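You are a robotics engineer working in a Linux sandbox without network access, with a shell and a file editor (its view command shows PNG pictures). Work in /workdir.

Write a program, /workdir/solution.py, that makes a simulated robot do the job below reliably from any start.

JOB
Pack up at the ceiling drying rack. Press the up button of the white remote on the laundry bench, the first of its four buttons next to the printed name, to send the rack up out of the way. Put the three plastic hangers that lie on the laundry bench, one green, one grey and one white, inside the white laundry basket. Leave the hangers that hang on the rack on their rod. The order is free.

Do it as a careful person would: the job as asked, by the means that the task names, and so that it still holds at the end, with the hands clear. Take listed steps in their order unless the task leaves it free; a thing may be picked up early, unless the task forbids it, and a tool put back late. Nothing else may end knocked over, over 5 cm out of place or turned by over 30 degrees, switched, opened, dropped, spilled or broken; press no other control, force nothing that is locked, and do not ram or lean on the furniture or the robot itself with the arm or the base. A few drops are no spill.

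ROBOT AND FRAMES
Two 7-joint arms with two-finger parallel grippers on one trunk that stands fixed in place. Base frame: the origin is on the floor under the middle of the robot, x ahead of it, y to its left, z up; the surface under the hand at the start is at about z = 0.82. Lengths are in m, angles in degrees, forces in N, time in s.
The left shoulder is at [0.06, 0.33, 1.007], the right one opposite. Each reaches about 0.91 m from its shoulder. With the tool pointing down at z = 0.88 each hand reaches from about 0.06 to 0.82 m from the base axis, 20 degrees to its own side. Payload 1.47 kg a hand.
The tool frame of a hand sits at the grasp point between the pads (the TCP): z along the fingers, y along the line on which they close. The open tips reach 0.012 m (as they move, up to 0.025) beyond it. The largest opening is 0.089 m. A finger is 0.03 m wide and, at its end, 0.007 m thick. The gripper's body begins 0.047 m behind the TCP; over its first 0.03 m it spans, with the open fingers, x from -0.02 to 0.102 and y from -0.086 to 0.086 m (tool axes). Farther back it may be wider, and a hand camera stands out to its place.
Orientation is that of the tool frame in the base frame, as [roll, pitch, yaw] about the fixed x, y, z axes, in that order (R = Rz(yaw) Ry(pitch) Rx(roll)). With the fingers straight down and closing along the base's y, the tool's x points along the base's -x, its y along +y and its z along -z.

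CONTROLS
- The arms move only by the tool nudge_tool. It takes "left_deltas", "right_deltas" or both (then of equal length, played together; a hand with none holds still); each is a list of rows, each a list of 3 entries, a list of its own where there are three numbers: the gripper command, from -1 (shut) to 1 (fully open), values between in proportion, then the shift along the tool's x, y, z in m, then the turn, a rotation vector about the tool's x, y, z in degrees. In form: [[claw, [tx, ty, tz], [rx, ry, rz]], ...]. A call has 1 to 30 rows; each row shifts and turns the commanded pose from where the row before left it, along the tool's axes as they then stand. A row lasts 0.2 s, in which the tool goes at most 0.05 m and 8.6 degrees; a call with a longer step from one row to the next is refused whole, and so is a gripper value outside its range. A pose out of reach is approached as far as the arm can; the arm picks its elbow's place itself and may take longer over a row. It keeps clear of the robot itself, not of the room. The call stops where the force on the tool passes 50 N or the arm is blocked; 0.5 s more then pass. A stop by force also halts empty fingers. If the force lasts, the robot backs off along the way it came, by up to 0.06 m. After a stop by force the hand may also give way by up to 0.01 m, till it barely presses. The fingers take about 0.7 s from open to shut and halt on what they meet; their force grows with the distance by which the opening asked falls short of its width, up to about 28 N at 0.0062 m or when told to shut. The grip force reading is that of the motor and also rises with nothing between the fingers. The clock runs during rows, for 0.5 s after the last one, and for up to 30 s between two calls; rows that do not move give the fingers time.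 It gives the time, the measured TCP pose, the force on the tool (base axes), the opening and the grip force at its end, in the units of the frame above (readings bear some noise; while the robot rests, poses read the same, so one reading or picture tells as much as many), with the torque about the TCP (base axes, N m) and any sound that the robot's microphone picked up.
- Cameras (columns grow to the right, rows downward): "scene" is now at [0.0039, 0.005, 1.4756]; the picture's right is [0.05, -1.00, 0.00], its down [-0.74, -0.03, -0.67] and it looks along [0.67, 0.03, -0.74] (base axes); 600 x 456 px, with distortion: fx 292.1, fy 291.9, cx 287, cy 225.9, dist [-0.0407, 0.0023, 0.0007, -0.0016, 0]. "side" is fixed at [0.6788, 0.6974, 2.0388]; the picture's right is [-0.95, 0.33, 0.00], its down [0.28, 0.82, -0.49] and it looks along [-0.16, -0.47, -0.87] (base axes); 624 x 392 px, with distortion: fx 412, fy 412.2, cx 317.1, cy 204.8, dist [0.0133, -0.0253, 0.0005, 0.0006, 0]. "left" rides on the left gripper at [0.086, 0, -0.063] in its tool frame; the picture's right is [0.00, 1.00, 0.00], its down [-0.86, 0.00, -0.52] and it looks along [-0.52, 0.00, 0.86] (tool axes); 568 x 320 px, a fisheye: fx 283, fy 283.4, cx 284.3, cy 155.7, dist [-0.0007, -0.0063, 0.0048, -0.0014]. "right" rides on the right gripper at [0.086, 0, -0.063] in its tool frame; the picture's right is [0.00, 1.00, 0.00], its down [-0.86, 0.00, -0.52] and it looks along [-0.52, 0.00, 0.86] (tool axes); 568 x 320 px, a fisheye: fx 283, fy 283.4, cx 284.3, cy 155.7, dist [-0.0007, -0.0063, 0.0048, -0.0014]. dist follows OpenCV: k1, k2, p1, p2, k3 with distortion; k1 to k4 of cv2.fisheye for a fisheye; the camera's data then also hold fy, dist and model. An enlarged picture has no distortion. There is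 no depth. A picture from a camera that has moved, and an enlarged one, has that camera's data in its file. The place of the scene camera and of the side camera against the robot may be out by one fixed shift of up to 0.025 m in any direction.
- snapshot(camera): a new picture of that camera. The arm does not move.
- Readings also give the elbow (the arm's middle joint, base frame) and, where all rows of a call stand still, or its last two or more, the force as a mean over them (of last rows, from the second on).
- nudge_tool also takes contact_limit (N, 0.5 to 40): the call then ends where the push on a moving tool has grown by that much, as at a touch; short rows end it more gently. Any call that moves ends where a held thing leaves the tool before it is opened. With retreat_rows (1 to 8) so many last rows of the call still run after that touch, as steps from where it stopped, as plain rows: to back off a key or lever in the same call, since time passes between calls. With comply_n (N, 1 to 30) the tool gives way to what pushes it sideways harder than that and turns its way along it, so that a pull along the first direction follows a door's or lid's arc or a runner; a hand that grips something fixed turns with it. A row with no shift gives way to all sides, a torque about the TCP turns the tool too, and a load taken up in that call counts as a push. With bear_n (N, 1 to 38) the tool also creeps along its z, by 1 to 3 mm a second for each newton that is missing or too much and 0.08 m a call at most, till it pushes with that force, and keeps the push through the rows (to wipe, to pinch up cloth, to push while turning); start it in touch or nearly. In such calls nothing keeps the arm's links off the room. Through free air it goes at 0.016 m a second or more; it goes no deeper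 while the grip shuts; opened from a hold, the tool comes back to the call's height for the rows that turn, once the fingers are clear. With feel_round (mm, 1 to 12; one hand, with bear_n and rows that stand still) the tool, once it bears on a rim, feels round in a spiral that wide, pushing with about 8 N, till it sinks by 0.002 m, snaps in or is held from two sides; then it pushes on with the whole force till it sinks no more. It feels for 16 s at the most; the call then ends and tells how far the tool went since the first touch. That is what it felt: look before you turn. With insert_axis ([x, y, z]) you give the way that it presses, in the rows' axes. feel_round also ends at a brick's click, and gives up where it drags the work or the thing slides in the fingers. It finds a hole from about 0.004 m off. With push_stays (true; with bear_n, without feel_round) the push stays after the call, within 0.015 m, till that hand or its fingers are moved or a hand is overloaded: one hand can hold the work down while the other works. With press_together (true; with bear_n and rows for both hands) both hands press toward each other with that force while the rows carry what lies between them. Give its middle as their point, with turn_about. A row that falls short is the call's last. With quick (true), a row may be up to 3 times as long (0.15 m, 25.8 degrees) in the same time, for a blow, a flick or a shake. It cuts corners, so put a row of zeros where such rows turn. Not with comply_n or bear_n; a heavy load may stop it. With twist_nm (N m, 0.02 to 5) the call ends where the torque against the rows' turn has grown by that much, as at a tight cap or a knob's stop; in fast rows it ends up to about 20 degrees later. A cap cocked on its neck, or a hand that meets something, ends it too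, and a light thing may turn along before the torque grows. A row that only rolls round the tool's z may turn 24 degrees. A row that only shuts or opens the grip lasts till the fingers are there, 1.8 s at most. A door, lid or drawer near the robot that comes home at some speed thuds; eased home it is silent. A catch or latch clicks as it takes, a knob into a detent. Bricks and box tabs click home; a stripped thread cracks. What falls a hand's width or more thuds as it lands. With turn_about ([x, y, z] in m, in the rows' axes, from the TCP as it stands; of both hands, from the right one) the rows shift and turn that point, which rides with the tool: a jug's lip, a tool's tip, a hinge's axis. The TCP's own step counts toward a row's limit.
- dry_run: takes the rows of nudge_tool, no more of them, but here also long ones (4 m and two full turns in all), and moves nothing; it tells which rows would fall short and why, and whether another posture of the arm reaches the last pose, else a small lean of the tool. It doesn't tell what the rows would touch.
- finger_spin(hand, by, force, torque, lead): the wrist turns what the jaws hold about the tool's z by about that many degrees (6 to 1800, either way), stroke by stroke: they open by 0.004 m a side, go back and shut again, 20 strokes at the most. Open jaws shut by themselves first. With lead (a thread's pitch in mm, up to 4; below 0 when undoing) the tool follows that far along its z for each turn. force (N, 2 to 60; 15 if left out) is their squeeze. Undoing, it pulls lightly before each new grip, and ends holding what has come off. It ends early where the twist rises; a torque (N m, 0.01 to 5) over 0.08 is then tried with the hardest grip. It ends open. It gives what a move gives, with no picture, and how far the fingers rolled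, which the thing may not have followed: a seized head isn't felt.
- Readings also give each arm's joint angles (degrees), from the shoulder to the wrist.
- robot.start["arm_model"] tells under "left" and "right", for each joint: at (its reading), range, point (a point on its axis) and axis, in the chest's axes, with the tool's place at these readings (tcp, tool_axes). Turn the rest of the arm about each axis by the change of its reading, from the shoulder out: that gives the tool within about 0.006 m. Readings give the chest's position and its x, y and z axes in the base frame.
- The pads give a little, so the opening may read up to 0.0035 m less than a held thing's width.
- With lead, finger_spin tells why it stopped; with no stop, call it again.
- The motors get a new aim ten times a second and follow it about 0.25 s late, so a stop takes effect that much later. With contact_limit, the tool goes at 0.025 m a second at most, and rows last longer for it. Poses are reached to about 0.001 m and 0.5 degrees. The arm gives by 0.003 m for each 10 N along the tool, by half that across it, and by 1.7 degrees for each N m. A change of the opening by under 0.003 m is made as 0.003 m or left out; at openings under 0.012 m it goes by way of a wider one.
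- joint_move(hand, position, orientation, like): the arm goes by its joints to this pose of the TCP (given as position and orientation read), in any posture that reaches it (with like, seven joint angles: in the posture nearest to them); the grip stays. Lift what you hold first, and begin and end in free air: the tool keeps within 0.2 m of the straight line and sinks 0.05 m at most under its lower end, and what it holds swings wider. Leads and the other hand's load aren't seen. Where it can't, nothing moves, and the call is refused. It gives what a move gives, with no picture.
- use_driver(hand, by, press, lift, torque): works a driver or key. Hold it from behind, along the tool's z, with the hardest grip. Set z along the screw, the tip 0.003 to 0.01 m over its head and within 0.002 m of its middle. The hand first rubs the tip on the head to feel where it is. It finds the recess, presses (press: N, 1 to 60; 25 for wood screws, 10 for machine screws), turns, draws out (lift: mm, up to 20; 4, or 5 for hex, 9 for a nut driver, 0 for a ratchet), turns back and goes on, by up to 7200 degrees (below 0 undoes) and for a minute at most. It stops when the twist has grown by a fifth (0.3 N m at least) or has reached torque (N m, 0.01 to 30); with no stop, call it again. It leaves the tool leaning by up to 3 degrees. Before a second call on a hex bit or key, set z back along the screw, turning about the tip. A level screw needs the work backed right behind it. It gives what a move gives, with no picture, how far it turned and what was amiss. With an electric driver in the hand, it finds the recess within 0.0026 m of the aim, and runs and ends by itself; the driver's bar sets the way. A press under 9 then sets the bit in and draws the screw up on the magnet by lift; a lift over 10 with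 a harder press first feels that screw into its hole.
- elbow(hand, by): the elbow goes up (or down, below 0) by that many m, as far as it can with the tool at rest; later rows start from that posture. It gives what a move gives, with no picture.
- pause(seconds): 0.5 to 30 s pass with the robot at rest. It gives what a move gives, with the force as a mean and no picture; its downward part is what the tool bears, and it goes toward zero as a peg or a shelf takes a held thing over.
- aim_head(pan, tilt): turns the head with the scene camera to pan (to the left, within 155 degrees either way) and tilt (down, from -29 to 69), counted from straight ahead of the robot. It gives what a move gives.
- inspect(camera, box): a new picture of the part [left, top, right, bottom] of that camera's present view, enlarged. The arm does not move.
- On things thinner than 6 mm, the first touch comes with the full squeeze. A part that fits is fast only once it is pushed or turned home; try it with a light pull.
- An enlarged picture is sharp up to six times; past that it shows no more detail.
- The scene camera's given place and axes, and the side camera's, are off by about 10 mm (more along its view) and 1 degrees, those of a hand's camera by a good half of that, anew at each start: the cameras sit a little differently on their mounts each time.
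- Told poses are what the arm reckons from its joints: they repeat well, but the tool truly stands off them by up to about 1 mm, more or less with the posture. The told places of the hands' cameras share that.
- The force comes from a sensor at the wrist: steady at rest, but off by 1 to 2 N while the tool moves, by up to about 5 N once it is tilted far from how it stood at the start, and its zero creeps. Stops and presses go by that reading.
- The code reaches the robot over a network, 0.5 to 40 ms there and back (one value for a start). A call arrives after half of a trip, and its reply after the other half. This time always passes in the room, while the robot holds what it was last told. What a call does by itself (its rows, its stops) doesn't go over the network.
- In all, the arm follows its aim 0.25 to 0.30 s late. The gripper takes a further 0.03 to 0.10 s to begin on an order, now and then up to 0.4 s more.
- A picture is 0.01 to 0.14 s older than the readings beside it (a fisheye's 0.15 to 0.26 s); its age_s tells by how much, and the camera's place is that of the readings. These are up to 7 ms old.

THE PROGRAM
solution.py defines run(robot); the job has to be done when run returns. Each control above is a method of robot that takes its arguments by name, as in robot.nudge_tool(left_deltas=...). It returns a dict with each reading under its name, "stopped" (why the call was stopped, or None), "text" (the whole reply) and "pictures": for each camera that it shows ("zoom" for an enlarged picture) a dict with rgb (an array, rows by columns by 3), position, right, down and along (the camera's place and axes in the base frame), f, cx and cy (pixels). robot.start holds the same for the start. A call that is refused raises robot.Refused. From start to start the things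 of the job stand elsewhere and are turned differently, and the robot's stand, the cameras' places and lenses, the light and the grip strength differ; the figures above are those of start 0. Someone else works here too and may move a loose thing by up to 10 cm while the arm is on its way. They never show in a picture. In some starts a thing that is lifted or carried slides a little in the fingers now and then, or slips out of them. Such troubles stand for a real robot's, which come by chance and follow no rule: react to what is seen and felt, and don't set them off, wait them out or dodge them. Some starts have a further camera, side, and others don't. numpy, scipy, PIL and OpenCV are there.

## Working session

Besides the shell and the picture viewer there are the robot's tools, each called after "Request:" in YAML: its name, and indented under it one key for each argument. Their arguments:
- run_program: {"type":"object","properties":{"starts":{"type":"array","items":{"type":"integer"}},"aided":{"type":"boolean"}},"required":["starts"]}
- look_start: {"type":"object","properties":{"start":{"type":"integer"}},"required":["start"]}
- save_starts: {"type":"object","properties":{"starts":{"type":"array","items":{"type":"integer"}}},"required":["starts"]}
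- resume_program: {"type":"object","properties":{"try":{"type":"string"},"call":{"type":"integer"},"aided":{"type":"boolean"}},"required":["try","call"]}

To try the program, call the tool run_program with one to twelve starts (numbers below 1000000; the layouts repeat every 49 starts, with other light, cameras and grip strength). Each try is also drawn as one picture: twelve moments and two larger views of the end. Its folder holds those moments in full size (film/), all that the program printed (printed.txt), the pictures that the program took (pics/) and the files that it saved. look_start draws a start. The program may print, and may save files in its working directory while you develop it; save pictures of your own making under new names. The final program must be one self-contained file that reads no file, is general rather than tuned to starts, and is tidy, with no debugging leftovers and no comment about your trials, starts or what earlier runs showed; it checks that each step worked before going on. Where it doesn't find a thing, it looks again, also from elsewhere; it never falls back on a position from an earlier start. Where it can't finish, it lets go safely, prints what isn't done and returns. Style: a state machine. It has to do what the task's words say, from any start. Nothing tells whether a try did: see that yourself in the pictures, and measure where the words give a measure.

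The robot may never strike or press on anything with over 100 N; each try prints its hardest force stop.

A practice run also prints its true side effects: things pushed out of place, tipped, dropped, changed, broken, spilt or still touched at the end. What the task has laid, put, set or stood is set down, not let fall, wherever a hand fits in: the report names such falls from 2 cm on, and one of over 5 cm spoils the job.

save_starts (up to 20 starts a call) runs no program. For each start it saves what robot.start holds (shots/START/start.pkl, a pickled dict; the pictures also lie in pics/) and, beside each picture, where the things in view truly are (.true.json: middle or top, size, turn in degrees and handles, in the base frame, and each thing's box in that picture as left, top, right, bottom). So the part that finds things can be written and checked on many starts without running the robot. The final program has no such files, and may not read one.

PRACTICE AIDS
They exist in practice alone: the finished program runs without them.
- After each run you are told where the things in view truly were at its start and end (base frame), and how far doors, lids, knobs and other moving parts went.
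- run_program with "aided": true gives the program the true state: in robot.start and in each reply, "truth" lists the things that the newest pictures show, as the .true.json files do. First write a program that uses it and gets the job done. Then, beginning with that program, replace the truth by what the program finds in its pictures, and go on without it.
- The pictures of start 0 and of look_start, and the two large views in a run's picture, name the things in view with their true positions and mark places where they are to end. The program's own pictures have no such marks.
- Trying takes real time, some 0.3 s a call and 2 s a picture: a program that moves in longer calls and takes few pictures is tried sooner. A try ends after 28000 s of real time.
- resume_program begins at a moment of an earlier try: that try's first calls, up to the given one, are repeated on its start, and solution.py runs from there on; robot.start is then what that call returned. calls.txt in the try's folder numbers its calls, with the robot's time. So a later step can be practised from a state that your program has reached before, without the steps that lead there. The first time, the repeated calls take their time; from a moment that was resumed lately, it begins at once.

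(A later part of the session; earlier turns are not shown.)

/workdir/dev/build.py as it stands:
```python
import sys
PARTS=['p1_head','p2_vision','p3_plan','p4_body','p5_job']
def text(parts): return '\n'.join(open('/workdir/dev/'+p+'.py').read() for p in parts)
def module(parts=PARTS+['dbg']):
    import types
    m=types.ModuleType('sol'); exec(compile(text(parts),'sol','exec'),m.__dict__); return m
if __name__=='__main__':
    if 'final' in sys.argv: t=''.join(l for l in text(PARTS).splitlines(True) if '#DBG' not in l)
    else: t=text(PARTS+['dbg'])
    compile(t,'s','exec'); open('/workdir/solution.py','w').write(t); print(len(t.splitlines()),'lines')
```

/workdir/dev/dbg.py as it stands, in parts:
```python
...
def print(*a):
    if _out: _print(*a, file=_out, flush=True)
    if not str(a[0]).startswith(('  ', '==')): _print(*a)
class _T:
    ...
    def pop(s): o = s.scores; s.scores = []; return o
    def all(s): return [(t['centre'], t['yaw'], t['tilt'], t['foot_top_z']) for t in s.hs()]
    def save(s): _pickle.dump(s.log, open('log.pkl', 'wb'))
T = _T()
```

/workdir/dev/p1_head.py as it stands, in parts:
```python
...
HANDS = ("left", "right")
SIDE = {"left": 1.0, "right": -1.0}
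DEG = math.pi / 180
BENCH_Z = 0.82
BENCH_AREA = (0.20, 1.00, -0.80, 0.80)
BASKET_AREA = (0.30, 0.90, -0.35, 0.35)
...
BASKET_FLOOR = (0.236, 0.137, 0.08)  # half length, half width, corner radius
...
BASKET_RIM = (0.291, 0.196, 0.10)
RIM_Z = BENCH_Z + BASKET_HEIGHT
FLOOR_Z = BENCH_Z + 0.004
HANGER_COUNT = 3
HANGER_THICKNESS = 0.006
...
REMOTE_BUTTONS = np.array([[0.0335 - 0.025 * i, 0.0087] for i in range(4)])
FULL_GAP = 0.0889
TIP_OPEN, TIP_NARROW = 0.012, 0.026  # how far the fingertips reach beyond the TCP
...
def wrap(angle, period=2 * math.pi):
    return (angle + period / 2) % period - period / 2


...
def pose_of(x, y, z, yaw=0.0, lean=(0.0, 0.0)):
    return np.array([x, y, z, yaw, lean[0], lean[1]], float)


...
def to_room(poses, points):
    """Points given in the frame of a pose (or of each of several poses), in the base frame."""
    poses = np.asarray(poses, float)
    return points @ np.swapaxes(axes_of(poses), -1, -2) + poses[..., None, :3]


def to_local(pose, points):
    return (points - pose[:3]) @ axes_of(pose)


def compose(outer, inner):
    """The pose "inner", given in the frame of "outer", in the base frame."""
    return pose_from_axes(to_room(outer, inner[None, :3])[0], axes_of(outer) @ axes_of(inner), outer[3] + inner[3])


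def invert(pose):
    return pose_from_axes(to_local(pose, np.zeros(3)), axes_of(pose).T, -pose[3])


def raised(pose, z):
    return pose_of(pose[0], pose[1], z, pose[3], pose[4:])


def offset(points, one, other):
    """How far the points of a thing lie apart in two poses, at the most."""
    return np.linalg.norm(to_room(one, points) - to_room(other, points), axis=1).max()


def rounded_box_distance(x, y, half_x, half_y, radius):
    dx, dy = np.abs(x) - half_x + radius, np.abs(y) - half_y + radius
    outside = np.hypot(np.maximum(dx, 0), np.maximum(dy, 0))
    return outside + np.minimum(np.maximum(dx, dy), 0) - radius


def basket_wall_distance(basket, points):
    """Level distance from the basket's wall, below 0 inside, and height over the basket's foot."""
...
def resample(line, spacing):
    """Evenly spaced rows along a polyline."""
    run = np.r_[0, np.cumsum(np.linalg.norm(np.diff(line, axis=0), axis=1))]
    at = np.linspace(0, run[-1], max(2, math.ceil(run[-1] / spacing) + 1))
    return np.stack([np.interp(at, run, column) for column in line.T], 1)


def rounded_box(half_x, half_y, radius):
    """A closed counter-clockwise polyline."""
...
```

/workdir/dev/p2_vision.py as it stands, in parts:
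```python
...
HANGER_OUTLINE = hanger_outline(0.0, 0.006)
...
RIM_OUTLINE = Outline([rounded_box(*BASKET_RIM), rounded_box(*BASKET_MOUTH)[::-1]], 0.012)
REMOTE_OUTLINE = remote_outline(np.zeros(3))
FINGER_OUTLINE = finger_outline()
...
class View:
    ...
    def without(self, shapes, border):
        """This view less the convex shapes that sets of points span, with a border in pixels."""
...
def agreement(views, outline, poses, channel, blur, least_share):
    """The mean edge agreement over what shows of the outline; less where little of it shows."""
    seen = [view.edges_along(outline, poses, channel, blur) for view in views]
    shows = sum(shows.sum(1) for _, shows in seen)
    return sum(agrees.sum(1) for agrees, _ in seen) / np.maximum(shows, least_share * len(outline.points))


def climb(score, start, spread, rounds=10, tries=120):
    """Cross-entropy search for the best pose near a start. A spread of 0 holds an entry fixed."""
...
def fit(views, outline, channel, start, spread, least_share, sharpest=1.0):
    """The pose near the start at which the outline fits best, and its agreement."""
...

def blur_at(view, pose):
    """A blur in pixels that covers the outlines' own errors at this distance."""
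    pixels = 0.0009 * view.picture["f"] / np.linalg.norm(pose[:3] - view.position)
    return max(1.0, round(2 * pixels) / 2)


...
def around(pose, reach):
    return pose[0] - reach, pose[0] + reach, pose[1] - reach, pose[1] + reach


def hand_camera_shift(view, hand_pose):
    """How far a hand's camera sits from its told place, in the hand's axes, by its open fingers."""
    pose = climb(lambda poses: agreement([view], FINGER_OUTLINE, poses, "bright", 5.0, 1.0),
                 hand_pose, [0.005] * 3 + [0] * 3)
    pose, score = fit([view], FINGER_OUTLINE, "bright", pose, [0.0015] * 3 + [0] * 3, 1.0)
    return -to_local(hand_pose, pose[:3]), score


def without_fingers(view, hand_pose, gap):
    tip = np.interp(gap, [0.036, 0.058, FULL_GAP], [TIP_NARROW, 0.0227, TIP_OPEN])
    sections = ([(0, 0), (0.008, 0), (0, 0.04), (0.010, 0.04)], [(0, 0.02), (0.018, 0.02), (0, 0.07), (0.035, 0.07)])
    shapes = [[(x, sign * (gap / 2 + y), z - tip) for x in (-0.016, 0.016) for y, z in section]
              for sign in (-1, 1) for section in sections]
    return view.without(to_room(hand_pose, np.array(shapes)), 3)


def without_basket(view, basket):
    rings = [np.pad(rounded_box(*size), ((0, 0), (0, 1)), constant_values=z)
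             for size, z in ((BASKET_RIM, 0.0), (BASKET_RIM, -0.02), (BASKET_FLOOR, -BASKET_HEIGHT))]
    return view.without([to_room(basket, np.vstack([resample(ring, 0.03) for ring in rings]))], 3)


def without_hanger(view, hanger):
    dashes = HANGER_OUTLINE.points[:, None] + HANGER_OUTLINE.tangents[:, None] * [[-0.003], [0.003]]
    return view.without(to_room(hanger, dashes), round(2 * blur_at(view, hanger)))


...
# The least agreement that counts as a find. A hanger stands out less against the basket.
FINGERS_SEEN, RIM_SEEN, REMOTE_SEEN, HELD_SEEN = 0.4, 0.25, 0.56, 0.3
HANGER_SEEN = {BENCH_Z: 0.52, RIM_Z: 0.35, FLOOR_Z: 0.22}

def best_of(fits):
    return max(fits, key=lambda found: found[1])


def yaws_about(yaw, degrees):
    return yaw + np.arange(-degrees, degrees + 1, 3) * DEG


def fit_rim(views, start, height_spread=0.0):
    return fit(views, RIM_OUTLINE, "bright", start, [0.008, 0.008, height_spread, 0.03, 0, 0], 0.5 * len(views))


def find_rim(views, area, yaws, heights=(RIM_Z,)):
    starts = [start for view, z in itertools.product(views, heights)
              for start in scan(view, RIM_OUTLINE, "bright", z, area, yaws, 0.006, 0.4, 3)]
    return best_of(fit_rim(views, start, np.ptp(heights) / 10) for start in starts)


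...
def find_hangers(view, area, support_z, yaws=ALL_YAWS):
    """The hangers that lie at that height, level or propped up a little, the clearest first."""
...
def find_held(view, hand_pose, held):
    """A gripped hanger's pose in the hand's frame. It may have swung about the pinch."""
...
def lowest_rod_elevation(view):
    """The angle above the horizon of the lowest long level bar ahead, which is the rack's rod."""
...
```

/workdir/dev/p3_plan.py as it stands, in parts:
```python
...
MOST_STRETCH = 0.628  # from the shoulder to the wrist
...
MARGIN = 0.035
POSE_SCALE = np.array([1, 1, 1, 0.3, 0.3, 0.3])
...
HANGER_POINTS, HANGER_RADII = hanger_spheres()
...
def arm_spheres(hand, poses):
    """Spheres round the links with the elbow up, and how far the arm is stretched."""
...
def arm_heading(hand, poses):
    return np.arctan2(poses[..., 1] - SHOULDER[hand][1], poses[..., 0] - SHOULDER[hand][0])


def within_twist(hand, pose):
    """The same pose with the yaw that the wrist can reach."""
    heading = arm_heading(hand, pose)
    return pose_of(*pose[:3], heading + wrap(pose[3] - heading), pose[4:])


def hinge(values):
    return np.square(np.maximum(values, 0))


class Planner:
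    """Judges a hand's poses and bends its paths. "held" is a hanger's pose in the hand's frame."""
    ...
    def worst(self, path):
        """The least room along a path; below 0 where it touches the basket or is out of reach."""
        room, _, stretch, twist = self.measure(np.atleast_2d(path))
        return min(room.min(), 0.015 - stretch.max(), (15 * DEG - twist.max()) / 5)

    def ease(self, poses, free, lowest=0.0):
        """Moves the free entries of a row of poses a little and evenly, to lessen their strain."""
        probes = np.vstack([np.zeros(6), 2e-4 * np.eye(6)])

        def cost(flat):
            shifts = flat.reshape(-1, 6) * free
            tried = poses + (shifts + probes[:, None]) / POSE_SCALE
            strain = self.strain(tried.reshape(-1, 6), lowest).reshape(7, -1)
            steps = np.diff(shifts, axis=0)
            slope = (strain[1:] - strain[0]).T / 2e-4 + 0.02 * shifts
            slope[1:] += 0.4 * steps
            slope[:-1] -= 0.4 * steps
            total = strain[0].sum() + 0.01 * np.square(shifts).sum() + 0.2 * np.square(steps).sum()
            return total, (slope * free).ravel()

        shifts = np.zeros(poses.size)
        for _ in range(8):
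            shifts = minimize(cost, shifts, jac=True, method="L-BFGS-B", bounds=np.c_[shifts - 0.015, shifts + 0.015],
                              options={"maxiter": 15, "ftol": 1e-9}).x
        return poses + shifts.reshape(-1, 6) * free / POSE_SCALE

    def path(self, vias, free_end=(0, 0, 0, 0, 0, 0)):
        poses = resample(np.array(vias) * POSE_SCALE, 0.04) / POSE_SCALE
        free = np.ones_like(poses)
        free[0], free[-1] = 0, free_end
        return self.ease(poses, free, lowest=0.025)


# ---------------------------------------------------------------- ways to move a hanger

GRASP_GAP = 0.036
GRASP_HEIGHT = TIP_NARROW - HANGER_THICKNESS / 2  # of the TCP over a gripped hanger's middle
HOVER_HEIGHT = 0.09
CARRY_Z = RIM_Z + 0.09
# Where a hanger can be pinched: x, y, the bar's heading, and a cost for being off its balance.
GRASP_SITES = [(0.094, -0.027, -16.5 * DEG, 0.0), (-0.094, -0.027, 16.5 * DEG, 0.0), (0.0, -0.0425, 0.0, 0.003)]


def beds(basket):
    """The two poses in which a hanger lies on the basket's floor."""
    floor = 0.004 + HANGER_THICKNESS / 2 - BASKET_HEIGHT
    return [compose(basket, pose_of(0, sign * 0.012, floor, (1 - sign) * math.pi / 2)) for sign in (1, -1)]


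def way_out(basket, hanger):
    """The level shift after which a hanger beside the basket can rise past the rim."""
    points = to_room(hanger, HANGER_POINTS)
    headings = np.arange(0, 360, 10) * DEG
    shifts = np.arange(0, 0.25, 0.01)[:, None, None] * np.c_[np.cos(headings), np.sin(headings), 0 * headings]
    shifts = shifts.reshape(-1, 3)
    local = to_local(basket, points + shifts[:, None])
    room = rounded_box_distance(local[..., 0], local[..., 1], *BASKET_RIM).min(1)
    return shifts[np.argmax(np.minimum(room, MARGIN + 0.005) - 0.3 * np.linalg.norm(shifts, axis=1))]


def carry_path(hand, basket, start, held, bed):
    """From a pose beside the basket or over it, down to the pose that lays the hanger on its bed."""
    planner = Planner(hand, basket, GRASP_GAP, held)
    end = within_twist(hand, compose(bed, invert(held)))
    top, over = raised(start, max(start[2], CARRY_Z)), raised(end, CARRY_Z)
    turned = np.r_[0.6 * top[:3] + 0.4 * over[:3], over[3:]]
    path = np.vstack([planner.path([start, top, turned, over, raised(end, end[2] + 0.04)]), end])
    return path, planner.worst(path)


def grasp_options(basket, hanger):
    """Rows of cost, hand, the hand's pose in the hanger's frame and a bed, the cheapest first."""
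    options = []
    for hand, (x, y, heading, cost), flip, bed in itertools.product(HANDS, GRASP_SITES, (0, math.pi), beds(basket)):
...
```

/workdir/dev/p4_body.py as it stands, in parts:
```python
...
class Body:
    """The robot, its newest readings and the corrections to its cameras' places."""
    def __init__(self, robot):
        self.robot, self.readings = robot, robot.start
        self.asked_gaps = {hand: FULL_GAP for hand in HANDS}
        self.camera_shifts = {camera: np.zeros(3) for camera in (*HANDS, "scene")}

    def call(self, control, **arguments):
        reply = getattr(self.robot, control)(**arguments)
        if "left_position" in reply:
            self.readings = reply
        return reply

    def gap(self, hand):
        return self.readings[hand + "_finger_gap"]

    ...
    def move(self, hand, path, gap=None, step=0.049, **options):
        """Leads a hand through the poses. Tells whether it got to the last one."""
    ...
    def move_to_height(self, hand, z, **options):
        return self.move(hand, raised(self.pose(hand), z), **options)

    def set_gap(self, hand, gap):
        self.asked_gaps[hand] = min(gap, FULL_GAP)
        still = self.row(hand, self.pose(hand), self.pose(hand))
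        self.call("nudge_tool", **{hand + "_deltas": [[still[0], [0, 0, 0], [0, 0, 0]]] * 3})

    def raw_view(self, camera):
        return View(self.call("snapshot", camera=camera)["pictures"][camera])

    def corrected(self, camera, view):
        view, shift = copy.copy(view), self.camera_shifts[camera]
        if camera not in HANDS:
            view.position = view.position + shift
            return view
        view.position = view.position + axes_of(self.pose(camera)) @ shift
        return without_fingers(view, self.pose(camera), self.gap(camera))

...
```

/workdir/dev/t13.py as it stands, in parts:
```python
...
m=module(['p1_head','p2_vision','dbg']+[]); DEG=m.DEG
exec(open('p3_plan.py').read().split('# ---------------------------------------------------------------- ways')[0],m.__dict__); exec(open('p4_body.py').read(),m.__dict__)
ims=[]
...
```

```bash
cd /workdir/dev; python - <<'E'
v=open('p2_vision.py').read()
a=v.index("    pose = climb(lambda poses: agreement([view], FINGER_OUTLINE"); b=v.index("def without_fingers(")
v=v[:a]+'''    shifts = np.array(list(itertools.product(np.arange(-7, 8) * 0.003, repeat=3)))
    poses = hand_pose + np.pad(shifts, ((0, 0), (0, 3)))
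    starts = poses[np.argsort(-agreement([view], FINGER_OUTLINE, poses, "bright", 4.0, 1.0))[:4]]
    pose, score = best_of(fit([view], FINGER_OUTLINE, "bright", start, [0.0015] * 3 + [0] * 3, 1.0) for start in starts)
    return -to_local(hand_pose, pose[:3]), score


'''+v[b:]
v=v.replace('''def best_of(fits):
    return max(fits, key=lambda found: found[1])


''','')
v=v.replace('''def blur_at(''','''def best_of(fits):
    return max(fits, key=lambda pair: pair[1])


def blur_at(''')
v=v.replace("FINGERS_SEEN, RIM_SEEN, REMOTE_SEEN, HELD_SEEN = 0.4, 0.25, 0.56, 0.3","FINGERS_SEEN, RIM_SEEN, REMOTE_SEEN, HELD_SEEN = 0.55, 0.25, 0.56, 0.28")
a=v.index("def without_basket("); b=v.index("def without_hanger(")
v=v[:a]+'''def basket_ring(basket, size, z):
    return to_room(raised(basket, z), np.pad(resample(rounded_box(*size), 0.03), ((0, 0), (0, 1))))


def without_basket(view, basket):
    rings = (BASKET_RIM, RIM_Z), (BASKET_RIM, RIM_Z - 0.02), (BASKET_FLOOR, BENCH_Z)
    return view.without([np.vstack([basket_ring(basket, *ring) for ring in rings])], 3)


def only_basket_floor(view, basket):
    floor = copy.copy(view)
    floor.clear = view.clear - view.without([basket_ring(basket, BASKET_FLOOR, FLOOR_Z + 0.01)], 6).clear
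    return floor


'''+v[b:]
open('p2_vision.py','w').write(v)

p=open('p3_plan.py').read()
p=p[:p.index("# ---------------------------------------------------------------- ways to move a hanger")]
p=p.replace('''def hinge(values):''','''def within_reach(hand, pose):
    """An upright pose, leaned back about the fingertips as far as the arm's reach calls for."""
    heading, tips = arm_heading(hand, pose), raised(pose, pose[2] - TIP_NARROW)
    poses = np.array([compose(pose_of(*tips[:4], (lean * math.sin(heading), -lean * math.cos(heading))),
                              pose_of(0, 0, TIP_NARROW)) for lean in np.arange(26) * DEG])
    return poses[np.argmin(np.maximum(arm_spheres(hand, poses)[2], MOST_STRETCH + 0.005))]


def hinge(values):''')
p=p.replace('''    def path(self, vias, free_end=(0, 0, 0, 0, 0, 0)):
        poses = resample(np.array(vias) * POSE_SCALE, 0.04) / POSE_SCALE
        free = np.ones_like(poses)
        free[0], free[-1] = 0, free_end
        return self.ease(poses, free, lowest=0.025)
''','')
a=p.index("    def ease(self"); b=p.index("        probes = ")
p=p[:a]+'''    def path(self, vias):
        """Poses from the first via to the last, moved a little and evenly to lessen their strain."""
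        poses = resample(np.array(vias) * POSE_SCALE, 0.04) / POSE_SCALE
        free = np.ones_like(poses)
        free[[0, -1]] = 0
'''+p[b:]
p=p.replace("self.strain(tried.reshape(-1, 6), lowest)","self.strain(tried.reshape(-1, 6), lowest=0.025)")
p=p.rstrip()+'''


# ---------------------------------------------------------------- ways to move a hanger

GRASP_GAP = 0.036
HOVER_HEIGHT = 0.09
CARRY_Z = RIM_Z + 0.10
NO_BASKET = pose_of(10, 0, RIM_Z)  # in nothing's way

# Where a hanger can be pinched: a pose on the bar, the bar's width, and a cost for a weaker hold.
Site = namedtuple("Site", "pose width cost")
SITES = [Site(pose_of(0.094, -0.027, 0, -16.5 * DEG), 0.014, 0.0),
         Site(pose_of(-0.094, -0.027, 0, 16.5 * DEG), 0.014, 0.0),
         Site(pose_of(0, -0.104, 0), 0.0075, 0.003),
         Site(pose_of(0, -0.0425, 0), 0.0047, 0.004)]
Grasp = namedtuple("Grasp", "hand site turn bed")


def support_under(hanger):
    return RIM_Z if hanger[2] > RIM_Z - 0.05 else BENCH_Z


def bed_pose(basket, turn):
    """A hanger on the basket's floor, with its hook toward one long side or, turned, the other."""
    return compose(raised(basket, FLOOR_Z), compose(pose_of(0, 0, 0, turn), pose_of(0, 0.012, HANGER_THICKNESS / 2)))


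def pinch_pose(grasp, hanger, support_z):
    """The hand upright, with its fingertips on the support to both sides of the bar."""
    x, y, _, heading = compose(hanger, grasp.site.pose)[:4]
    return within_twist(grasp.hand, pose_of(x, y, support_z + TIP_NARROW, heading + grasp.turn))


def best_grasp(basket, hanger, obstacles, misses):
    """Shuns strain, pinches near the obstacles' points, and pinches where one has missed before."""
    def cost(grasp):
        bed = bed_pose(basket, grasp.bed)
        take, put = pinch_pose(grasp, hanger, support_under(hanger)), pinch_pose(grasp, bed, FLOOR_Z)
        poses = np.array([take, raised(take, take[2] + HOVER_HEIGHT), put, raised(put, put[2] + 0.1)])
        crowded = (np.abs(to_local(take, obstacles)) < [0.025, 0.035, 0.06]).all(1).any()
        missed = sum(np.linalg.norm(miss[:3] - take[:3]) < 0.03 for miss in misses)
        hook_first = to_local(bed, hanger[:3])[1] < 0
        return (Planner(grasp.hand, basket, GRASP_GAP).strain(poses).sum() + grasp.site.cost + 0.01 * crowded
                + 0.002 * missed + 0.0004 * hook_first + 0.0002 * (take[3] - put[3]) ** 2)

    return min(itertools.starmap(Grasp, itertools.product(HANDS, SITES, (0, math.pi), (0, math.pi))), key=cost)


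def way_out(basket, hanger):
    """The level shift after which a hanger beside the basket can rise past the rim."""
    if support_under(hanger) == RIM_Z:
        return np.zeros(3)
    headings = np.arange(0, 360, 10) * DEG
    shifts = np.arange(0, 0.25, 0.01)[:, None, None] * np.c_[np.cos(headings), np.sin(headings), 0 * headings]
    shifts = shifts.reshape(-1, 3)
    local = to_local(basket, to_room(hanger, HANGER_POINTS) + shifts[:, None])
    room = rounded_box_distance(local[..., 0], local[..., 1], *BASKET_RIM).min(1)
    return shifts[np.argmax(np.minimum(room, MARGIN + 0.005) - 0.3 * np.linalg.norm(shifts, axis=1))]


def laying_pose(hand, basket, held, bed):
    """The hand's pose that lays the hanger on its bed, as level as the arm's room allows."""
    level = within_twist(hand, compose(bed, invert(held)))
    poses = np.linspace(level, pose_of(*level[:4]), 11)
    tilt = np.square(poses[:, 4:] - level[4:]).sum(1)
    return poses[np.argmin(Planner(hand, basket, GRASP_GAP).strain(poses) + 0.01 * tilt)]


def carry_path(hand, basket, start, held, bed):
    """Up, across and down into the basket; the last step lays the hanger on its bed."""
    end = laying_pose(hand, basket, held, bed)
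    droop = bed[2] - to_room(compose(end, held), HANGER_POINTS)[:, 2].min()
    top, over = raised(start, max(start[2], CARRY_Z)), raised(end, CARRY_Z)
    turned = np.r_[0.6 * top[:3] + 0.4 * over[:3], over[3:]]
    vias = [start, top, turned, over, raised(end, end[2] + droop + 0.04)]
    return np.vstack([Planner(hand, basket, GRASP_GAP, held).path(vias), end])


def high_part(path):
    return np.flatnonzero(path[:, 2] > min(path[:, 2].max(), CARRY_Z) - 0.04)


def press_pose(basket, remote):
    """The hand, and its upright pose with the shut fingertips on the up button."""
    tips = to_room(remote, np.array([[*(REMOTE_BUTTONS[0] + [0.002, 0]), 0.002 + TIP_NARROW]]))[0]

    def cost(option):
        hand, pose = option
        strain = Planner(hand, basket, 0.0).strain(np.array([pose, raised(pose, pose[2] + 0.07)])).sum()
        return strain + 0.0002 * (pose[3] - SIDE[hand] * 60 * DEG) ** 2

    return min([(hand, within_twist(hand, pose_of(*tips, remote[3] + turn)))
                for hand, turn in itertools.product(HANDS, (90 * DEG, -90 * DEG))], key=cost)

'''
open('p3_plan.py','w').write(p)
E
cat > p5_job.py <<'E'

# ---------------------------------------------------------------- the job

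class State(Enum):
    RAISE_HANDS = auto()
    FIND_BASKET = auto()
    CLEAR_VIEW = auto()
    FIND_REMOTE = auto()
    AIM_AT_BUTTON = auto()
    PRESS_BUTTON = auto()
    WATCH_RACK = auto()
    FIND_HANGER = auto()
    AIM_AT_HANGER = auto()
    GRASP = auto()
    LIFT = auto()
    CARRY = auto()
    SET_DOWN = auto()
    RELEASE = auto()
    RECOVER = auto()
    LOOK_INTO_BASKET = auto()
    WITHDRAW = auto()
    REPORT = auto()


# Poses of the left hand; the right hand's are their mirror images.
BASKET_LOOKOUTS = [pose_of(0.30, 0.17, 1.28, -180 * DEG), pose_of(0.38, 0.24, 1.30, -140 * DEG),
                   pose_of(0.48, 0.20, 1.30, -180 * DEG)]
BENCH_LOOKOUTS = [pose_of(0.45, 0.47, 1.17, 90 * DEG, (15 * DEG, 0)),
                  pose_of(0.58, 0.50, 1.12, 90 * DEG, (15 * DEG, 0)),
                  pose_of(0.30, 0.28, 1.20, 90 * DEG, (10 * DEG, 0))]
BENCH_GAZE, RACK_GAZE = {"pan": 0, "tilt": 48}, {"pan": 0, "tilt": -10}
RACK_UP_ELEVATION = 25 * DEG
PRESS_FORCES = (10, 22, 36)
TOUCH_FORCE = 3
MOST_MISSES = 6  # at one hanger

# How often a state may be entered, and where the job goes on once that is used up.
LIMITS = {State.FIND_BASKET: (len(BASKET_LOOKOUTS), State.CLEAR_VIEW),
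          State.FIND_REMOTE: (5, State.FIND_HANGER),
          State.AIM_AT_BUTTON: (12, State.FIND_HANGER),
          State.FIND_HANGER: (25, State.WITHDRAW),
          State.AIM_AT_HANGER: (40, State.WITHDRAW),
          State.WITHDRAW: (1, State.REPORT)}


def for_hand(hand, pose):
    return pose * [1, SIDE[hand], 1, SIDE[hand], SIDE[hand], 1]


class Job:
    """Each state is a method that does its step, checks it and returns the next state."""

    def __init__(self, robot):
        self.body = Body(robot)
        self.visits = Counter()
        self.hand = "left"
        self.basket, self.rim_score = NO_BASKET, None
        self.remote, self.rack_is_up = None, False
        self.hanger, self.other_hangers, self.bench_searched = None, [], False
        self.plan, self.held, self.set_down_tries = None, None, 0
        self.misses = []  # the hand's poses at which a pinch came to nothing
        self.left_at = None  # the hanger's pose when it was last in the fingers
        self.packed = []  # the hangers' poses in the basket's frame

    def run(self):
        state = State.RAISE_HANDS
        while state is not None:
            while not self.may_enter(state):
                state = LIMITS[state][1]
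            self.visits[state] += 1
            T.state = state.name  #DBG
            print("== %.1f" % self.body.readings["time"], state.name, self.hand)  #DBG
            try:
                state = getattr(self, state.name.lower())()
            except self.body.robot.Refused as refusal:
                print("The robot refused a call:", refusal)
                state = State.WITHDRAW

    def may_enter(self, state):
        return state not in LIMITS or self.visits[state] < LIMITS[state][0]

    # ------------------------------------------------------------ moves and looks that states share

    def travel(self, hand, goal, gap=None):
        """Takes an empty hand to a pose, round the basket. Tells whether it got there."""
        start = self.body.pose(hand)
        if np.abs(goal - start).max() < 0.01 and gap is None:
            return True
        vias = [start, goal]
        planner = Planner(hand, self.basket, max(self.body.gap(hand), gap or 0))
        if planner.worst(np.linspace(start, goal, 20)) < min(planner.worst(vias), 0.02) - 0.005:
            vias = [start, raised(start, max(start[2], CARRY_Z)), raised(goal, max(goal[2], CARRY_Z)), goal]
        return self.body.move(hand, planner.path(vias), gap)

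    def park(self, lookout=BENCH_LOOKOUTS[0]):
        for hand in sorted(HANDS, key=lambda hand: hand != self.hand):
            self.travel(hand, for_hand(hand, lookout))

    def hover(self, hand, pose, height, gap):
        """Takes a hand to a place over the pose, with the other hand out of the way."""
        self.hand = hand
        other = HANDS[1 - HANDS.index(hand)]
        self.travel(other, for_hand(other, BENCH_LOOKOUTS[0]))
        return self.travel(hand, within_reach(hand, raised(pose, pose[2] + height)), gap)

    def bench_views(self, lookouts):
        for lookout in lookouts:
            self.park(lookout)
            self.follow_basket()
            for camera in (*HANDS, "scene"):
                yield without_basket(self.body.view(camera), self.basket)

    def follow_basket(self):
        """Looks whether the basket has been moved, and takes note of where it stands now."""
        if self.rim_score is None:
            return False
        views = [self.body.view("scene")]
        pose, score = fit_rim(views, self.basket)
        if score < 0.8 * self.rim_score:
            elsewhere, better = find_rim(views, around(self.basket, 0.15), yaws_about(self.basket[3], 45))
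            if better > score + 0.1:
                pose, score = elsewhere, better
        moved = score > 0.6 * self.rim_score and offset(RIM_OUTLINE.points, pose, self.basket) > 0.012
        if moved or score < 0.8 * self.rim_score: print("   basket", "MOVED" * moved, pose[:4], "score %.2f" % score, T.basket(pose))  #DBG
        if moved:
            self.basket = pose
        return moved

    def follow_held(self):
        """Looks how the hanger sits in the fingers."""
        held, score = find_held(self.body.view(self.hand), self.body.pose(self.hand), self.held)
        print("   held", held, "%.2f" % score, self.body.gap(self.hand), T.held(self.body.pose(self.hand)))  #DBG
        if score > HELD_SEEN:
            self.held = held

    def holds(self):
        return self.held is not None and self.body.gap(self.hand) > 0.002

    def path_to_bed(self):
        bed = bed_pose(self.basket, self.plan.bed)
        return carry_path(self.hand, self.basket, self.body.pose(self.hand), self.held, bed)

    def pinch(self):
        return pinch_pose(self.plan, self.hanger, support_under(self.hanger))

    def let_go(self):
        """Opens the fingers a little and draws them straight up off the hanger."""
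        body, hand = self.body, self.hand
        self.left_at, self.held = compose(body.pose(hand), self.held), None
        body.set_gap(hand, body.gap(hand) + 0.012)
        body.move_to_height(hand, body.pose(hand)[2] + 0.04, step=0.02)

    # ------------------------------------------------------------ states: getting ready

    def raise_hands(self):
        """A hand that is as low as the basket first draws gently away to its own side."""
        for hand in HANDS:
            aside = self.body.pose(hand) + for_hand(hand, pose_of(0, 0.15, 0))
            if aside[2] < CARRY_Z:
                self.body.move(hand, [aside, raised(aside, BASKET_LOOKOUTS[0][2])], step=0.008)
        self.body.call("aim_head", **BENCH_GAZE)
        return State.FIND_BASKET

    def find_basket(self):
        body = self.body
        for hand in HANDS:
            body.move(hand, for_hand(hand, BASKET_LOOKOUTS[self.visits[State.FIND_BASKET] - 1]), gap=FULL_GAP)
        views = [body.calibrated_view(hand) for hand in HANDS]
        basket, score = find_rim(views, BASKET_AREA, yaws_about(0, 90))
        print("   basket", basket[:4], "%.2f" % score, T.basket(basket))  #DBG
        if score < RIM_SEEN:
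            return State.FIND_BASKET
        self.basket = basket
        return State.CLEAR_VIEW if min(body.finger_scores.values()) > FINGERS_SEEN else State.FIND_BASKET

    def clear_view(self):
        """Parks the hands, and takes the scene camera's true place from where it shows the basket."""
        body = self.body
        for hand in HANDS:
            self.travel(hand, for_hand(hand, BENCH_LOOKOUTS[0]), gap=GRASP_GAP)
        if self.basket is not NO_BASKET:
            seen, score = find_rim([body.view("scene")], around(self.basket, 0.08), yaws_about(self.basket[3], 3),
                                   RIM_Z + np.arange(-3, 4) * 0.012)
            print("   scene", (self.basket - seen)[:4], "%.2f" % score)  #DBG
            if score > RIM_SEEN:
                body.camera_shifts["scene"], self.rim_score = (self.basket - seen)[:3], score
        body.call("aim_head", **RACK_GAZE); print("   rod before %.1f" % (lowest_rod_elevation(body.view("scene")) / DEG)); body.call("aim_head", **BENCH_GAZE)  #DBG
        return State.FIND_REMOTE

    # ------------------------------------------------------------ states: the rack

    def find_remote(self):
        for view in self.bench_views(np.roll(BENCH_LOOKOUTS, self.visits[State.FIND_REMOTE], axis=0)):
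            remote, score = find_remote(view, BENCH_AREA)
            print("   remote", remote[:4], "%.2f" % score, T.remote(remote))  #DBG
            if score > REMOTE_SEEN:
                self.remote = remote
                return State.AIM_AT_BUTTON
        return State.FIND_HANGER

    def aim_at_button(self):
        for height in (0.07, 0.015):
            arrived = self.hover(*press_pose(self.basket, self.remote), height, gap=0.0)
            seen, score = find_remote(self.body.view(self.hand), around(self.remote, 0.13))
            print("   remote", seen[:4], "%.2f" % score, T.remote(seen))  #DBG
            if score < REMOTE_SEEN - 0.05:
                return State.FIND_REMOTE
            moved, self.remote = offset(REMOTE_OUTLINE.points, seen, self.remote), seen
            if moved > 0.02 or not arrived:
                return State.AIM_AT_BUTTON
        return State.PRESS_BUTTON

    def press_button(self):
        """Presses ever harder till the button clicks, as long as it is met where it should be."""
        body = self.body
        hand, upright = press_pose(self.basket, self.remote)
        if hand != self.hand or abs(upright[3] - body.pose(hand)[3]) > 30 * DEG:
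            return State.AIM_AT_BUTTON
        press = within_reach(hand, upright)
        for force in PRESS_FORCES:
            body.move(hand, raised(press, press[2] + 0.005), step=0.004)
            body.move(hand, raised(press, press[2] - 0.003 - 0.0004 * force), step=0.001, contact_limit=force)
            met, clicked = abs(body.pose(hand)[2] - press[2]) < 0.006, "click" in str(body.readings.get("heard"))
            print("   pressed", body.pose(hand)[2], clicked)  #DBG
            if clicked or not met:
                break
        body.move_to_height(hand, press[2] + 0.03)
        return State.WATCH_RACK if clicked or met else State.AIM_AT_BUTTON

    def watch_rack(self):
        """Waits till the rack's rod stands still, and sees how high it is then."""
        body = self.body
        self.park()
        body.call("aim_head", **RACK_GAZE)
        elevations = [lowest_rod_elevation(body.view("scene"))]
        while len(elevations) < 2 or (len(elevations) < 8 and not abs(elevations[-1] - elevations[-2]) < 0.5 * DEG):
            body.call("pause", seconds=8)
            elevations.append(lowest_rod_elevation(body.view("scene")))
        print("   rod", np.array(elevations) / DEG)  #DBG
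        body.call("aim_head", **BENCH_GAZE)
        self.rack_is_up = elevations[-1] > RACK_UP_ELEVATION
        if not self.rack_is_up and self.may_enter(State.FIND_REMOTE):
            return State.FIND_REMOTE
        return State.WITHDRAW if self.bench_searched else State.FIND_HANGER

    # ------------------------------------------------------------ states: the hangers

    def hanger_sightings(self):
        if self.visits[State.RECOVER]:
            self.park()
            yield find_hangers(self.body.view("scene"), around(self.basket, 0.33), RIM_Z)
        for view in self.bench_views(BENCH_LOOKOUTS if len(self.packed) < HANGER_COUNT else BENCH_LOOKOUTS[:1]):
            yield find_hangers(view, BENCH_AREA, BENCH_Z)

    def find_hanger(self):
        """Of several, one that has come to lie anew goes first, for it may lie on another."""
        def novelty(hanger):
            return min((offset(HANGER_POINTS, hanger, other) for other in self.other_hangers), default=0)

        def misses_at(hanger):
            return sum(np.linalg.norm(miss[:3] - hanger[:3]) < 0.125 for miss in self.misses)

        self.bench_searched = True
        for found in self.hanger_sightings() if self.basket is not NO_BASKET else ():
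            print("   hangers", T.pop(), [(pose[:4], T.hanger(pose)) for pose in found])  #DBG
            worth_trying = [hanger for hanger in found if misses_at(hanger) < MOST_MISSES]
            if worth_trying:
                self.hanger = max(worth_trying, key=novelty)
                self.other_hangers = [hanger for hanger in found if hanger is not self.hanger]
                self.bench_searched = False
                return State.AIM_AT_HANGER
        return State.WATCH_RACK

    def aim_at_hanger(self):
        obstacles = [np.empty((0, 3))] + [to_room(other, HANGER_OUTLINE.points) for other in self.other_hangers]
        if self.remote is not None:
            obstacles.append(to_room(self.remote, REMOTE_OUTLINE.points))
        self.plan = best_grasp(self.basket, self.hanger, np.vstack(obstacles), self.misses)
        arrived = self.hover(self.plan.hand, self.pinch(), HOVER_HEIGHT, GRASP_GAP)
        if self.follow_basket():
            return State.AIM_AT_HANGER
        view, support_z = self.body.view(self.hand), support_under(self.hanger)
        if support_z == BENCH_Z:
            view = without_basket(view, self.basket)
        found = find_hangers(view, around(self.hanger, 0.12), support_z, yaws_about(self.hanger[3], 45))
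        print("   site", self.plan.site.pose[:2], self.plan.turn, T.pop(), [(pose, T.hanger(pose)) for pose in found])  #DBG
        if not found or not arrived:
            self.misses.append(self.pinch())
            return State.FIND_HANGER
        expected = self.hanger
        self.hanger = min(found, key=lambda hanger: offset(HANGER_POINTS, hanger, expected))
        return State.GRASP if offset(HANGER_POINTS, self.hanger, expected) < 0.03 else State.AIM_AT_HANGER

    def grasp(self):
        """Feels for the support with the fingertips, so that they take the bar's whole thickness."""
        body, hand, pinch = self.body, self.hand, self.pinch()
        if body.move(hand, [raised(pinch, pinch[2] + 0.05), raised(pinch, pinch[2] + 0.02)], step=0.025):
            body.move(hand, raised(pinch, pinch[2] - 0.008), step=0.003, contact_limit=TOUCH_FORCE)
        touch = body.pose(hand)[2]
        print("   touch %.4f" % touch)  #DBG
        if touch < pinch[2] + 0.002:
            body.move_to_height(hand, touch + 0.0005)
            body.set_gap(hand, 0.0)
            print("   gap", body.gap(hand), T.held(body.pose(hand)))  #DBG
            if abs(body.gap(hand) - self.plan.site.width) < 0.3 * self.plan.site.width:
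                self.held, self.set_down_tries = compose(invert(body.pose(hand)), self.hanger), 0
                return State.LIFT
            body.set_gap(hand, max(body.gap(hand) + 0.012, GRASP_GAP / 2))
        self.misses.append(pinch)
        body.move_to_height(hand, pinch[2] + 0.05, step=0.02)
        return State.FIND_HANGER

    def lift(self):
        """Takes the hanger out from under the basket's rim, and up beside it."""
        body, hand = self.body, self.hand
        start = body.pose(hand)
        pinned = basket_wall_distance(self.basket, to_room(self.hanger, HANGER_POINTS))[0].min() < 0.01
        off_bench = raised(start, start[2] + (0.001 if pinned else 0.025))
        out = off_bench + pose_of(*way_out(self.basket, self.hanger))
        body.move(hand, [off_bench, out, raised(out, start[2] + 0.06)], step=0.015)
        if not self.holds():
            self.misses.append(start)
            return State.RECOVER
        path = self.path_to_bed()
        body.move(hand, path[:high_part(path)[0] + 1])
        return State.CARRY if self.holds() else State.RECOVER

    def carry(self):
        self.follow_basket()
        self.follow_held()
        if self.holds():
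            path = self.path_to_bed()
            print("   room %.3f" % Planner(self.hand, self.basket, GRASP_GAP, self.held).worst(path[:-1]), path[-1, 4:] / DEG)  #DBG
            self.body.move(self.hand, path[:high_part(path)[-1] + 1])
        return State.SET_DOWN if self.holds() else State.RECOVER

    def set_down(self):
        """Lowers the hanger till it bears on the floor or on the hangers that lie there."""
        body, hand = self.body, self.hand
        self.set_down_tries += 1
        self.follow_basket()
        self.follow_held()
        path = self.path_to_bed()
        print("   room %.3f" % Planner(self.hand, self.basket, GRASP_GAP, self.held).worst(path[:-1]), path[-1, 4:] / DEG)  #DBG
        if self.holds() and body.move(hand, path[:-1]):
            print("   low", body.gap(hand), T.held(body.pose(hand)))  #DBG
            body.move(hand, raised(path[-1], path[-1, 2] - 0.01), step=0.004, contact_limit=TOUCH_FORCE)
        print("   down %.4f" % (body.pose(hand)[2] - path[-1, 2]), body.gap(hand), T.held(body.pose(hand)))  #DBG
        if not self.holds():
            return State.RECOVER
        height = body.pose(hand)[2] - path[-1, 2] - HANGER_THICKNESS * len(self.packed)
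        if height < 0.015 * self.set_down_tries:
            return State.RELEASE
        if self.set_down_tries == 3:
            return State.WITHDRAW
        body.move(hand, path[high_part(path)[-1]:][path[high_part(path)[-1]:, 2] > body.pose(hand)[2]][::-1])
        return State.SET_DOWN

    def release(self):
        self.let_go()
        return State.LOOK_INTO_BASKET

    def recover(self):
        """The fingers stay shut till they are high, or they might take the hanger up from within."""
        pose = self.body.pose(self.hand)
        print("   LOST", pose, T.all())  #DBG
        self.left_at, self.held = compose(pose, self.held), None
        self.body.move_to_height(self.hand, max(pose[2], min(pose[2] + 0.05, CARRY_Z)))
        return State.LOOK_INTO_BASKET

    def look_into_basket(self):
        """Counts the hanger where it was left, or wherever one more has come to lie on the floor."""
        over = pinch_pose(self.plan, bed_pose(self.basket, self.plan.bed), FLOOR_Z)
        self.hover(self.hand, over, CARRY_Z - over[2], None)
        self.follow_basket()
        yaws = np.r_[yaws_about(self.basket[3], 24), yaws_about(self.basket[3] + math.pi, 24)]
        below_rim = self.left_at[2] < RIM_Z and basket_wall_distance(self.basket, self.left_at[:3])[0] < 0
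        for camera in (self.hand, "scene"):
            view = only_basket_floor(self.body.view(camera), self.basket)
            for hanger in () if below_rim else self.packed:
                view = without_hanger(view, compose(self.basket, hanger))
            found = [hanger for hanger in find_hangers(view, around(self.basket, 0.08), FLOOR_Z, yaws)
                     if not below_rim or offset(HANGER_POINTS, raised(hanger, self.left_at[2]), self.left_at) > -1]
            print("   inside", T.pop(), [(pose[:4], T.hanger(pose)) for pose in found], T.all())  #DBG
            if found:
                nearest = min(found, key=lambda hanger: offset(HANGER_POINTS, hanger, self.left_at))
                self.packed.append(compose(invert(self.basket), nearest))
                break
        return State.FIND_HANGER

    # ------------------------------------------------------------ states: the end

    def withdraw(self):
        """Sets down what a hand still holds, and parks the hands."""
        if self.holds():
            self.body.move_to_height(self.hand, BENCH_Z + TIP_NARROW, step=0.004, contact_limit=TOUCH_FORCE)
            self.let_go()
        self.park()
        return State.REPORT

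    def report(self):
        undone = []
        if not self.rack_is_up:
            undone.append("the rack was not seen to go up" if self.remote is not None else "the remote was not found")
        if self.basket is NO_BASKET:
            undone.append("no upright basket was found, so the hangers still lie on the bench")
        elif len(self.packed) < HANGER_COUNT:
            undone.append(f"only {len(self.packed)} of {HANGER_COUNT} hangers were seen to lie in the basket")
        print("Not done: " + "; ".join(undone) + "." if undone else "The rack is up and the hangers lie in the basket.")


def run(robot):
    robot = T.wrap(robot)  #DBG
    Job(robot).run()
    T.save()  #DBG
E
python - <<'E'
b=open('/workdir/dev/p4_body.py').read()
b=b.replace('''(*HANDS, "scene")}
''','''(*HANDS, "scene")}
        self.finger_scores = {hand: 0.0 for hand in HANDS}
''',1)
b=b.rstrip()+'''

    def calibrated_view(self, hand):
        """A view of a wide open hand's camera, whose place the fingers in it correct."""
        view = self.raw_view(hand)
        shift, score = hand_camera_shift(view, self.pose(hand))
        print("   calib", hand, shift * 1000, "%.2f" % score)  #DBG
        if score > max(self.finger_scores[hand], FINGERS_SEEN):
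            self.camera_shifts[hand], self.finger_scores[hand] = shift, score
        return self.corrected(hand, view)

'''
open('/workdir/dev/p4_body.py','w').write(b)
E
cat > t3.py <<'E'
from build import *; from data import *; import time,sys
m=module(); DEG=m.DEG
for n in (list(map(int,sys.argv[1:])) or starts()):
    if n>48 or n in (8,23): continue
    s,th=get(n); x,y,yaw=basket(th); B=m.pose_of(x,y,m.RIM_Z,yaw*DEG); o=[]
    for t in th:
        if t['name']!='plastic hanger' or t['centre'][2]>0.9: continue
        t0=time.time()
        H=m.pose_of(*t['centre'],t['yaw']*DEG)
        g=m.best_grasp(B,H,np.empty((0,3)),[]); hand=g.hand
        take=m.pinch_pose(g,H,m.BENCH_Z); sh=m.way_out(B,H); held=m.compose(m.invert(take),H)
        st=take+np.r_[sh[:2],0.06,0,0,0]
        path=m.carry_path(hand,B,st,held,m.bed_pose(B,g.bed))
        P=m.Planner(hand,B,m.GRASP_GAP,held); w=P.worst(path[:-1])
        o.append('%s %4.0f y%4.0f>%4.0f w%3.0f l%2.0f/%1.0f %.1fs'%(hand[0],g.site.pose[0]*1000,take[3]/DEG,path[-1,3]/DEG,w*1000,np.linalg.norm(path[:,4:],axis=1).max()/DEG,np.linalg.norm(path[-1,4:])/DEG,time.time()-t0))
    print(n,B[:2],' | '.join(o))
E
time python t3.py
```

```text
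0 [0.56  0.016] r   94 y  78> -10 w 21 l 0/0 0.5s | r   94 y  77> -10 w 14 l 7/0 0.5s | l  -94 y -70>  23 w 24 l 0/0 0.3s
1 [0.619 0.029] r   94 y  71> -18 w 15 l 3/0 0.4s | r   94 y  72> -18 w 14 l 6/0 0.4s | l  -94 y -76>  15 w 15 l 1/0 0.4s
2 [0.555 0.015] r   94 y  70> -20 w 17 l 0/0 0.3s | r   94 y  70> -20 w 15 l 3/0 0.3s | l  -94 y -76>  13 w 24 l 0/0 0.3s
3 [0.664 0.035] r   94 y  75> -19 w 14 l 5/0 0.3s | r   94 y  75> -19 w 14 l 5/0 0.4s | l  -94 y -72>  14 w 14 l 3/0 0.4s
4 [0.673 0.064] r   94 y  78> -11 w 14 l 6/0 0.3s | r   94 y  78> -11 w 14 l 9/0 0.3s | l  -94 y -68>  22 w 15 l 3/0 0.4s
5 [0.647 0.09 ] r   94 y  79>  -8 w 14 l 6/0 0.3s | r   94 y  80>  -8 w 14 l 7/0 0.5s | l  -94 y -68>  25 w 15 l 1/0 0.4s
6 [0.619 0.045] r   94 y  76> -13 w 15 l 3/0 0.4s | r   94 y  77> -13 w 14 l 7/0 0.3s | l  -94 y -70>  20 w 15 l 1/0 0.3s
7 [ 0.572 -0.016] r   94 y  68> -21 w 21 l 0/0 0.3s | r   94 y  69> -21 w 15 l 4/0 0.3s | l  -94 y -78>  12 w 15 l 0/0 0.4s
9 [0.565 0.011] r   94 y  79>   7 w 24 l 0/0 0.2s | r   94 y  79>   7 w 10 l11/0 0.3s | l  -94 y -68>  40 w 15 l 1/0 0.4s
10 [0.495 0.005] r   94 y  69> -21 w 24 l 0/0 0.1s | r   94 y  70> -21 w 15 l 1/0 0.4s | l   94 y-111> -21 w 14 l 5/0 0.3s
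11 [ 0.569 -0.054] r   94 y  69> -22 w 24 l 0/0 0.4s | r   94 y  69> -22 w 15 l 3/0 0.3s | l  -94 y -77>  11 w 15 l 1/0 0.4s
12 [ 0.596 -0.023] r   94 y  74> -14 w 15 l 0/0 0.3s | r   94 y  74> -14 w 14 l 7/0 0.3s | l  -94 y -74>  19 w 15 l 2/0 0.4s
13 [0.513 0.   ] r   94 y  68> -19 w 24 l 0/0 0.3s | r   94 y  68> -19 w 15 l 1/0 0.3s | l   94 y-112> -19 w 14 l 6/0 0.3s
14 [0.573 0.011] r   94 y  75> -10 w 15 l 0/0 0.3s | r   94 y  75> -10 w 14 l 6/0 0.4s | l  -94 y -71>  23 w 15 l 0/0 0.4s
15 [0.524 0.004] r   94 y  68> -19 w 24 l 0/0 0.4s | r   94 y  68> -19 w 14 l 4/0 0.4s | l   94 y-112> -19 w 14 l 7/0 0.2s
16 [ 0.501 -0.022] r  -94 y 108>  18 w 14 l 5/0 0.3s | r  -94 y 109>  18 w 14 l 5/0 0.3s | l  -94 y -71>  18 w 24 l 0/0 0.4s
17 [0.527 0.008] r  -94 y 100>  10 w 14 l 6/0 0.4s | r   94 y  67> -23 w 15 l 3/0 0.4s | l  -94 y -80>  10 w 24 l 0/0 0.4s
18 [0.632 0.028] r   94 y  74> -18 w 14 l 3/0 0.5s | r   94 y  75> -18 w 14 l 6/0 0.4s | l  -94 y -72>  15 w 15 l 2/0 0.3s
19 [ 0.553 -0.023] r   94 y  71> -18 w 24 l 0/0 0.1s | r   94 y  72> -18 w 14 l 8/0 0.4s | l  -94 y -76>  15 w 18 l 0/0 0.3s
20 [ 0.557 -0.021] r   94 y  71>  11 w 24 l 0/0 0.3s | r  -94 y -74>  44 w 14 l 8/0 0.4s | l  -94 y -68>  44 w 15 l 2/0 0.3s
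22 [ 0.741 -0.074] r   94 y  70> -19 w 14 l 6/0 0.3s | r   94 y  71> -19 w 14 l 9/0 0.3s | l   94 y  70> -19 w  3 l15/0 0.3s
24 [ 0.569 -0.029] r   94 y  69> -21 w 24 l 0/0 0.3s | r   94 y  69> -21 w 14 l 6/0 0.3s | l  -94 y -78>  12 w 15 l 1/0 0.4s
25 [ 0.498 -0.004] r   94 y  75> -15 w 24 l 0/0 0.3s | r   94 y  75> -15 w 14 l 4/0 0.2s | l   94 y-106> -15 w 14 l 5/0 0.4s
26 [0.558 0.063] r   94 y  77> -13 w 15 l 1/0 0.4s | r   94 y  77> -13 w 14 l 7/0 0.3s | l   94 y-104> -13 w 14 l 6/0 0.3s
28 [0.551 0.035] r   94 y  78> -11 w 16 l 0/0 0.3s | r  -94 y -68>  22 w 14 l 6/0 0.4s | l  -94 y -68>  22 w 24 l 0/0 0.3s
29 [0.518 0.009] r  -94 y 113>  23 w 14 l 7/0 0.3s | r  -94 y 113>  23 w 14 l 7/0 0.3s | l   94 y-100> -10 w 14 l 5/0 0.3s
30 [ 0.575 -0.022] r   94 y  72> -18 w 24 l 0/0 0.3s | r   94 y  72> -18 w 14 l 8/0 0.5s | l  -94 y -74>  15 w 15 l 1/0 0.4s
31 [0.503 0.01 ] r   94 y  72> -17 w 24 l 0/0 0.3s | r   94 y  72> -17 w 15 l 3/0 0.3s | l   94 y-108> -17 w 14 l 5/0 0.3s
34 [ 0.534 -0.004] r   94 y  75> -14 w 24 l 0/0 0.4s | r   94 y  76> -14 w 14 l 7/0 0.4s | l  -94 y -71>  19 w 24 l 0/0 0.3s
35 [0.571 0.04 ] r   94 y  76> -13 w 15 l 1/0 0.3s | r  -94 y -70>  20 w 14 l 7/0 0.3s | l  -94 y -70>  20 w 24 l 0/0 0.3s
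36 [0.478 0.047] r   94 y  77> -11 w 24 l 0/0 0.1s | r   94 y  77> -11 w 15 l 4/0 0.3s | l   94 y-103> -11 w 15 l 2/0 0.3s
37 [0.561 0.021] r   94 y  72> -19 w 15 l 0/0 0.3s | r   94 y  71> -19 w 14 l 6/0 0.4s | l  -94 y -76>  14 w 24 l 0/0 0.1s
38 [ 0.577 -0.017] r   94 y  74> -15 w 22 l 0/0 0.4s | r  -94 y -72>  18 w 14 l 6/0 0.3s | l  -94 y -72>  18 w 15 l 1/0 0.3s
39 [0.519 0.059] r   94 y  78> -11 w 20 l 0/0 0.3s | r   94 y  78> -11 w 14 l 6/0 0.4s | l  -94 y -68>  22 w 24 l 0/0 0.4s
40 [0.577 0.019] r   94 y  72> -18 w 15 l 1/0 0.4s | r   94 y  71> -18 w 14 l 7/0 0.4s | l  -94 y -76>  15 w 21 l 0/0 0.3s
41 [ 0.577 -0.018] r   94 y  74> -15 w 22 l 0/0 0.3s | r  -94 y -72>  18 w 14 l 6/0 0.4s | l  -94 y -72>  18 w 15 l 1/0 0.3s
42 [ 0.51  -0.031] r   94 y  72> -18 w 24 l 0/0 0.2s | r   94 y  71> -18 w 14 l 4/0 0.4s | l  -94 y -76>  15 w 24 l 0/0 0.4s
43 [ 0.531 -0.026] r   94 y  69> -21 w 24 l 0/0 0.3s | r   94 y  68> -21 w 15 l 3/0 0.4s | l  -94 y -78>  12 w 24 l 0/0 0.3s
44 [0.53  0.011] r   94 y  77> -14 w 24 l 0/0 0.4s | r   94 y  76> -14 w 14 l 6/0 0.4s | l   94 y-104> -14 w 14 l 6/0 0.3s
45 [ 0.533 -0.021] r  -94 y 106>  16 w 14 l 6/0 0.4s | r  -94 y 105>  16 w 14 l 7/0 0.4s | l  -94 y -74>  16 w 24 l 0/0 0.3s
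46 [ 0.56  -0.054] r   94 y  68> -24 w 24 l 0/0 0.4s | r   94 y  68> -24 w 14 l 5/0 0.4s | l  -94 y -80>   9 w 15 l 1/0 0.4s
47 [0.534 0.028] r   94 y  79> -11 w 24 l 0/0 0.2s | r   94 y  80> -11 w 14 l 9/0 0.3s | l  -94 y -68>  22 w 24 l 0/0 0.4s
48 [ 0.547 -0.024] r   94 y  72> -18 w 24 l 0/0 0.4s | r   94 y  72> -18 w 14 l 6/0 0.3s | l  -94 y -74>  15 w 19 l 0/0 0.4s
real	0m44.367s
user	1m10.841s
sys	0m0.853s
```

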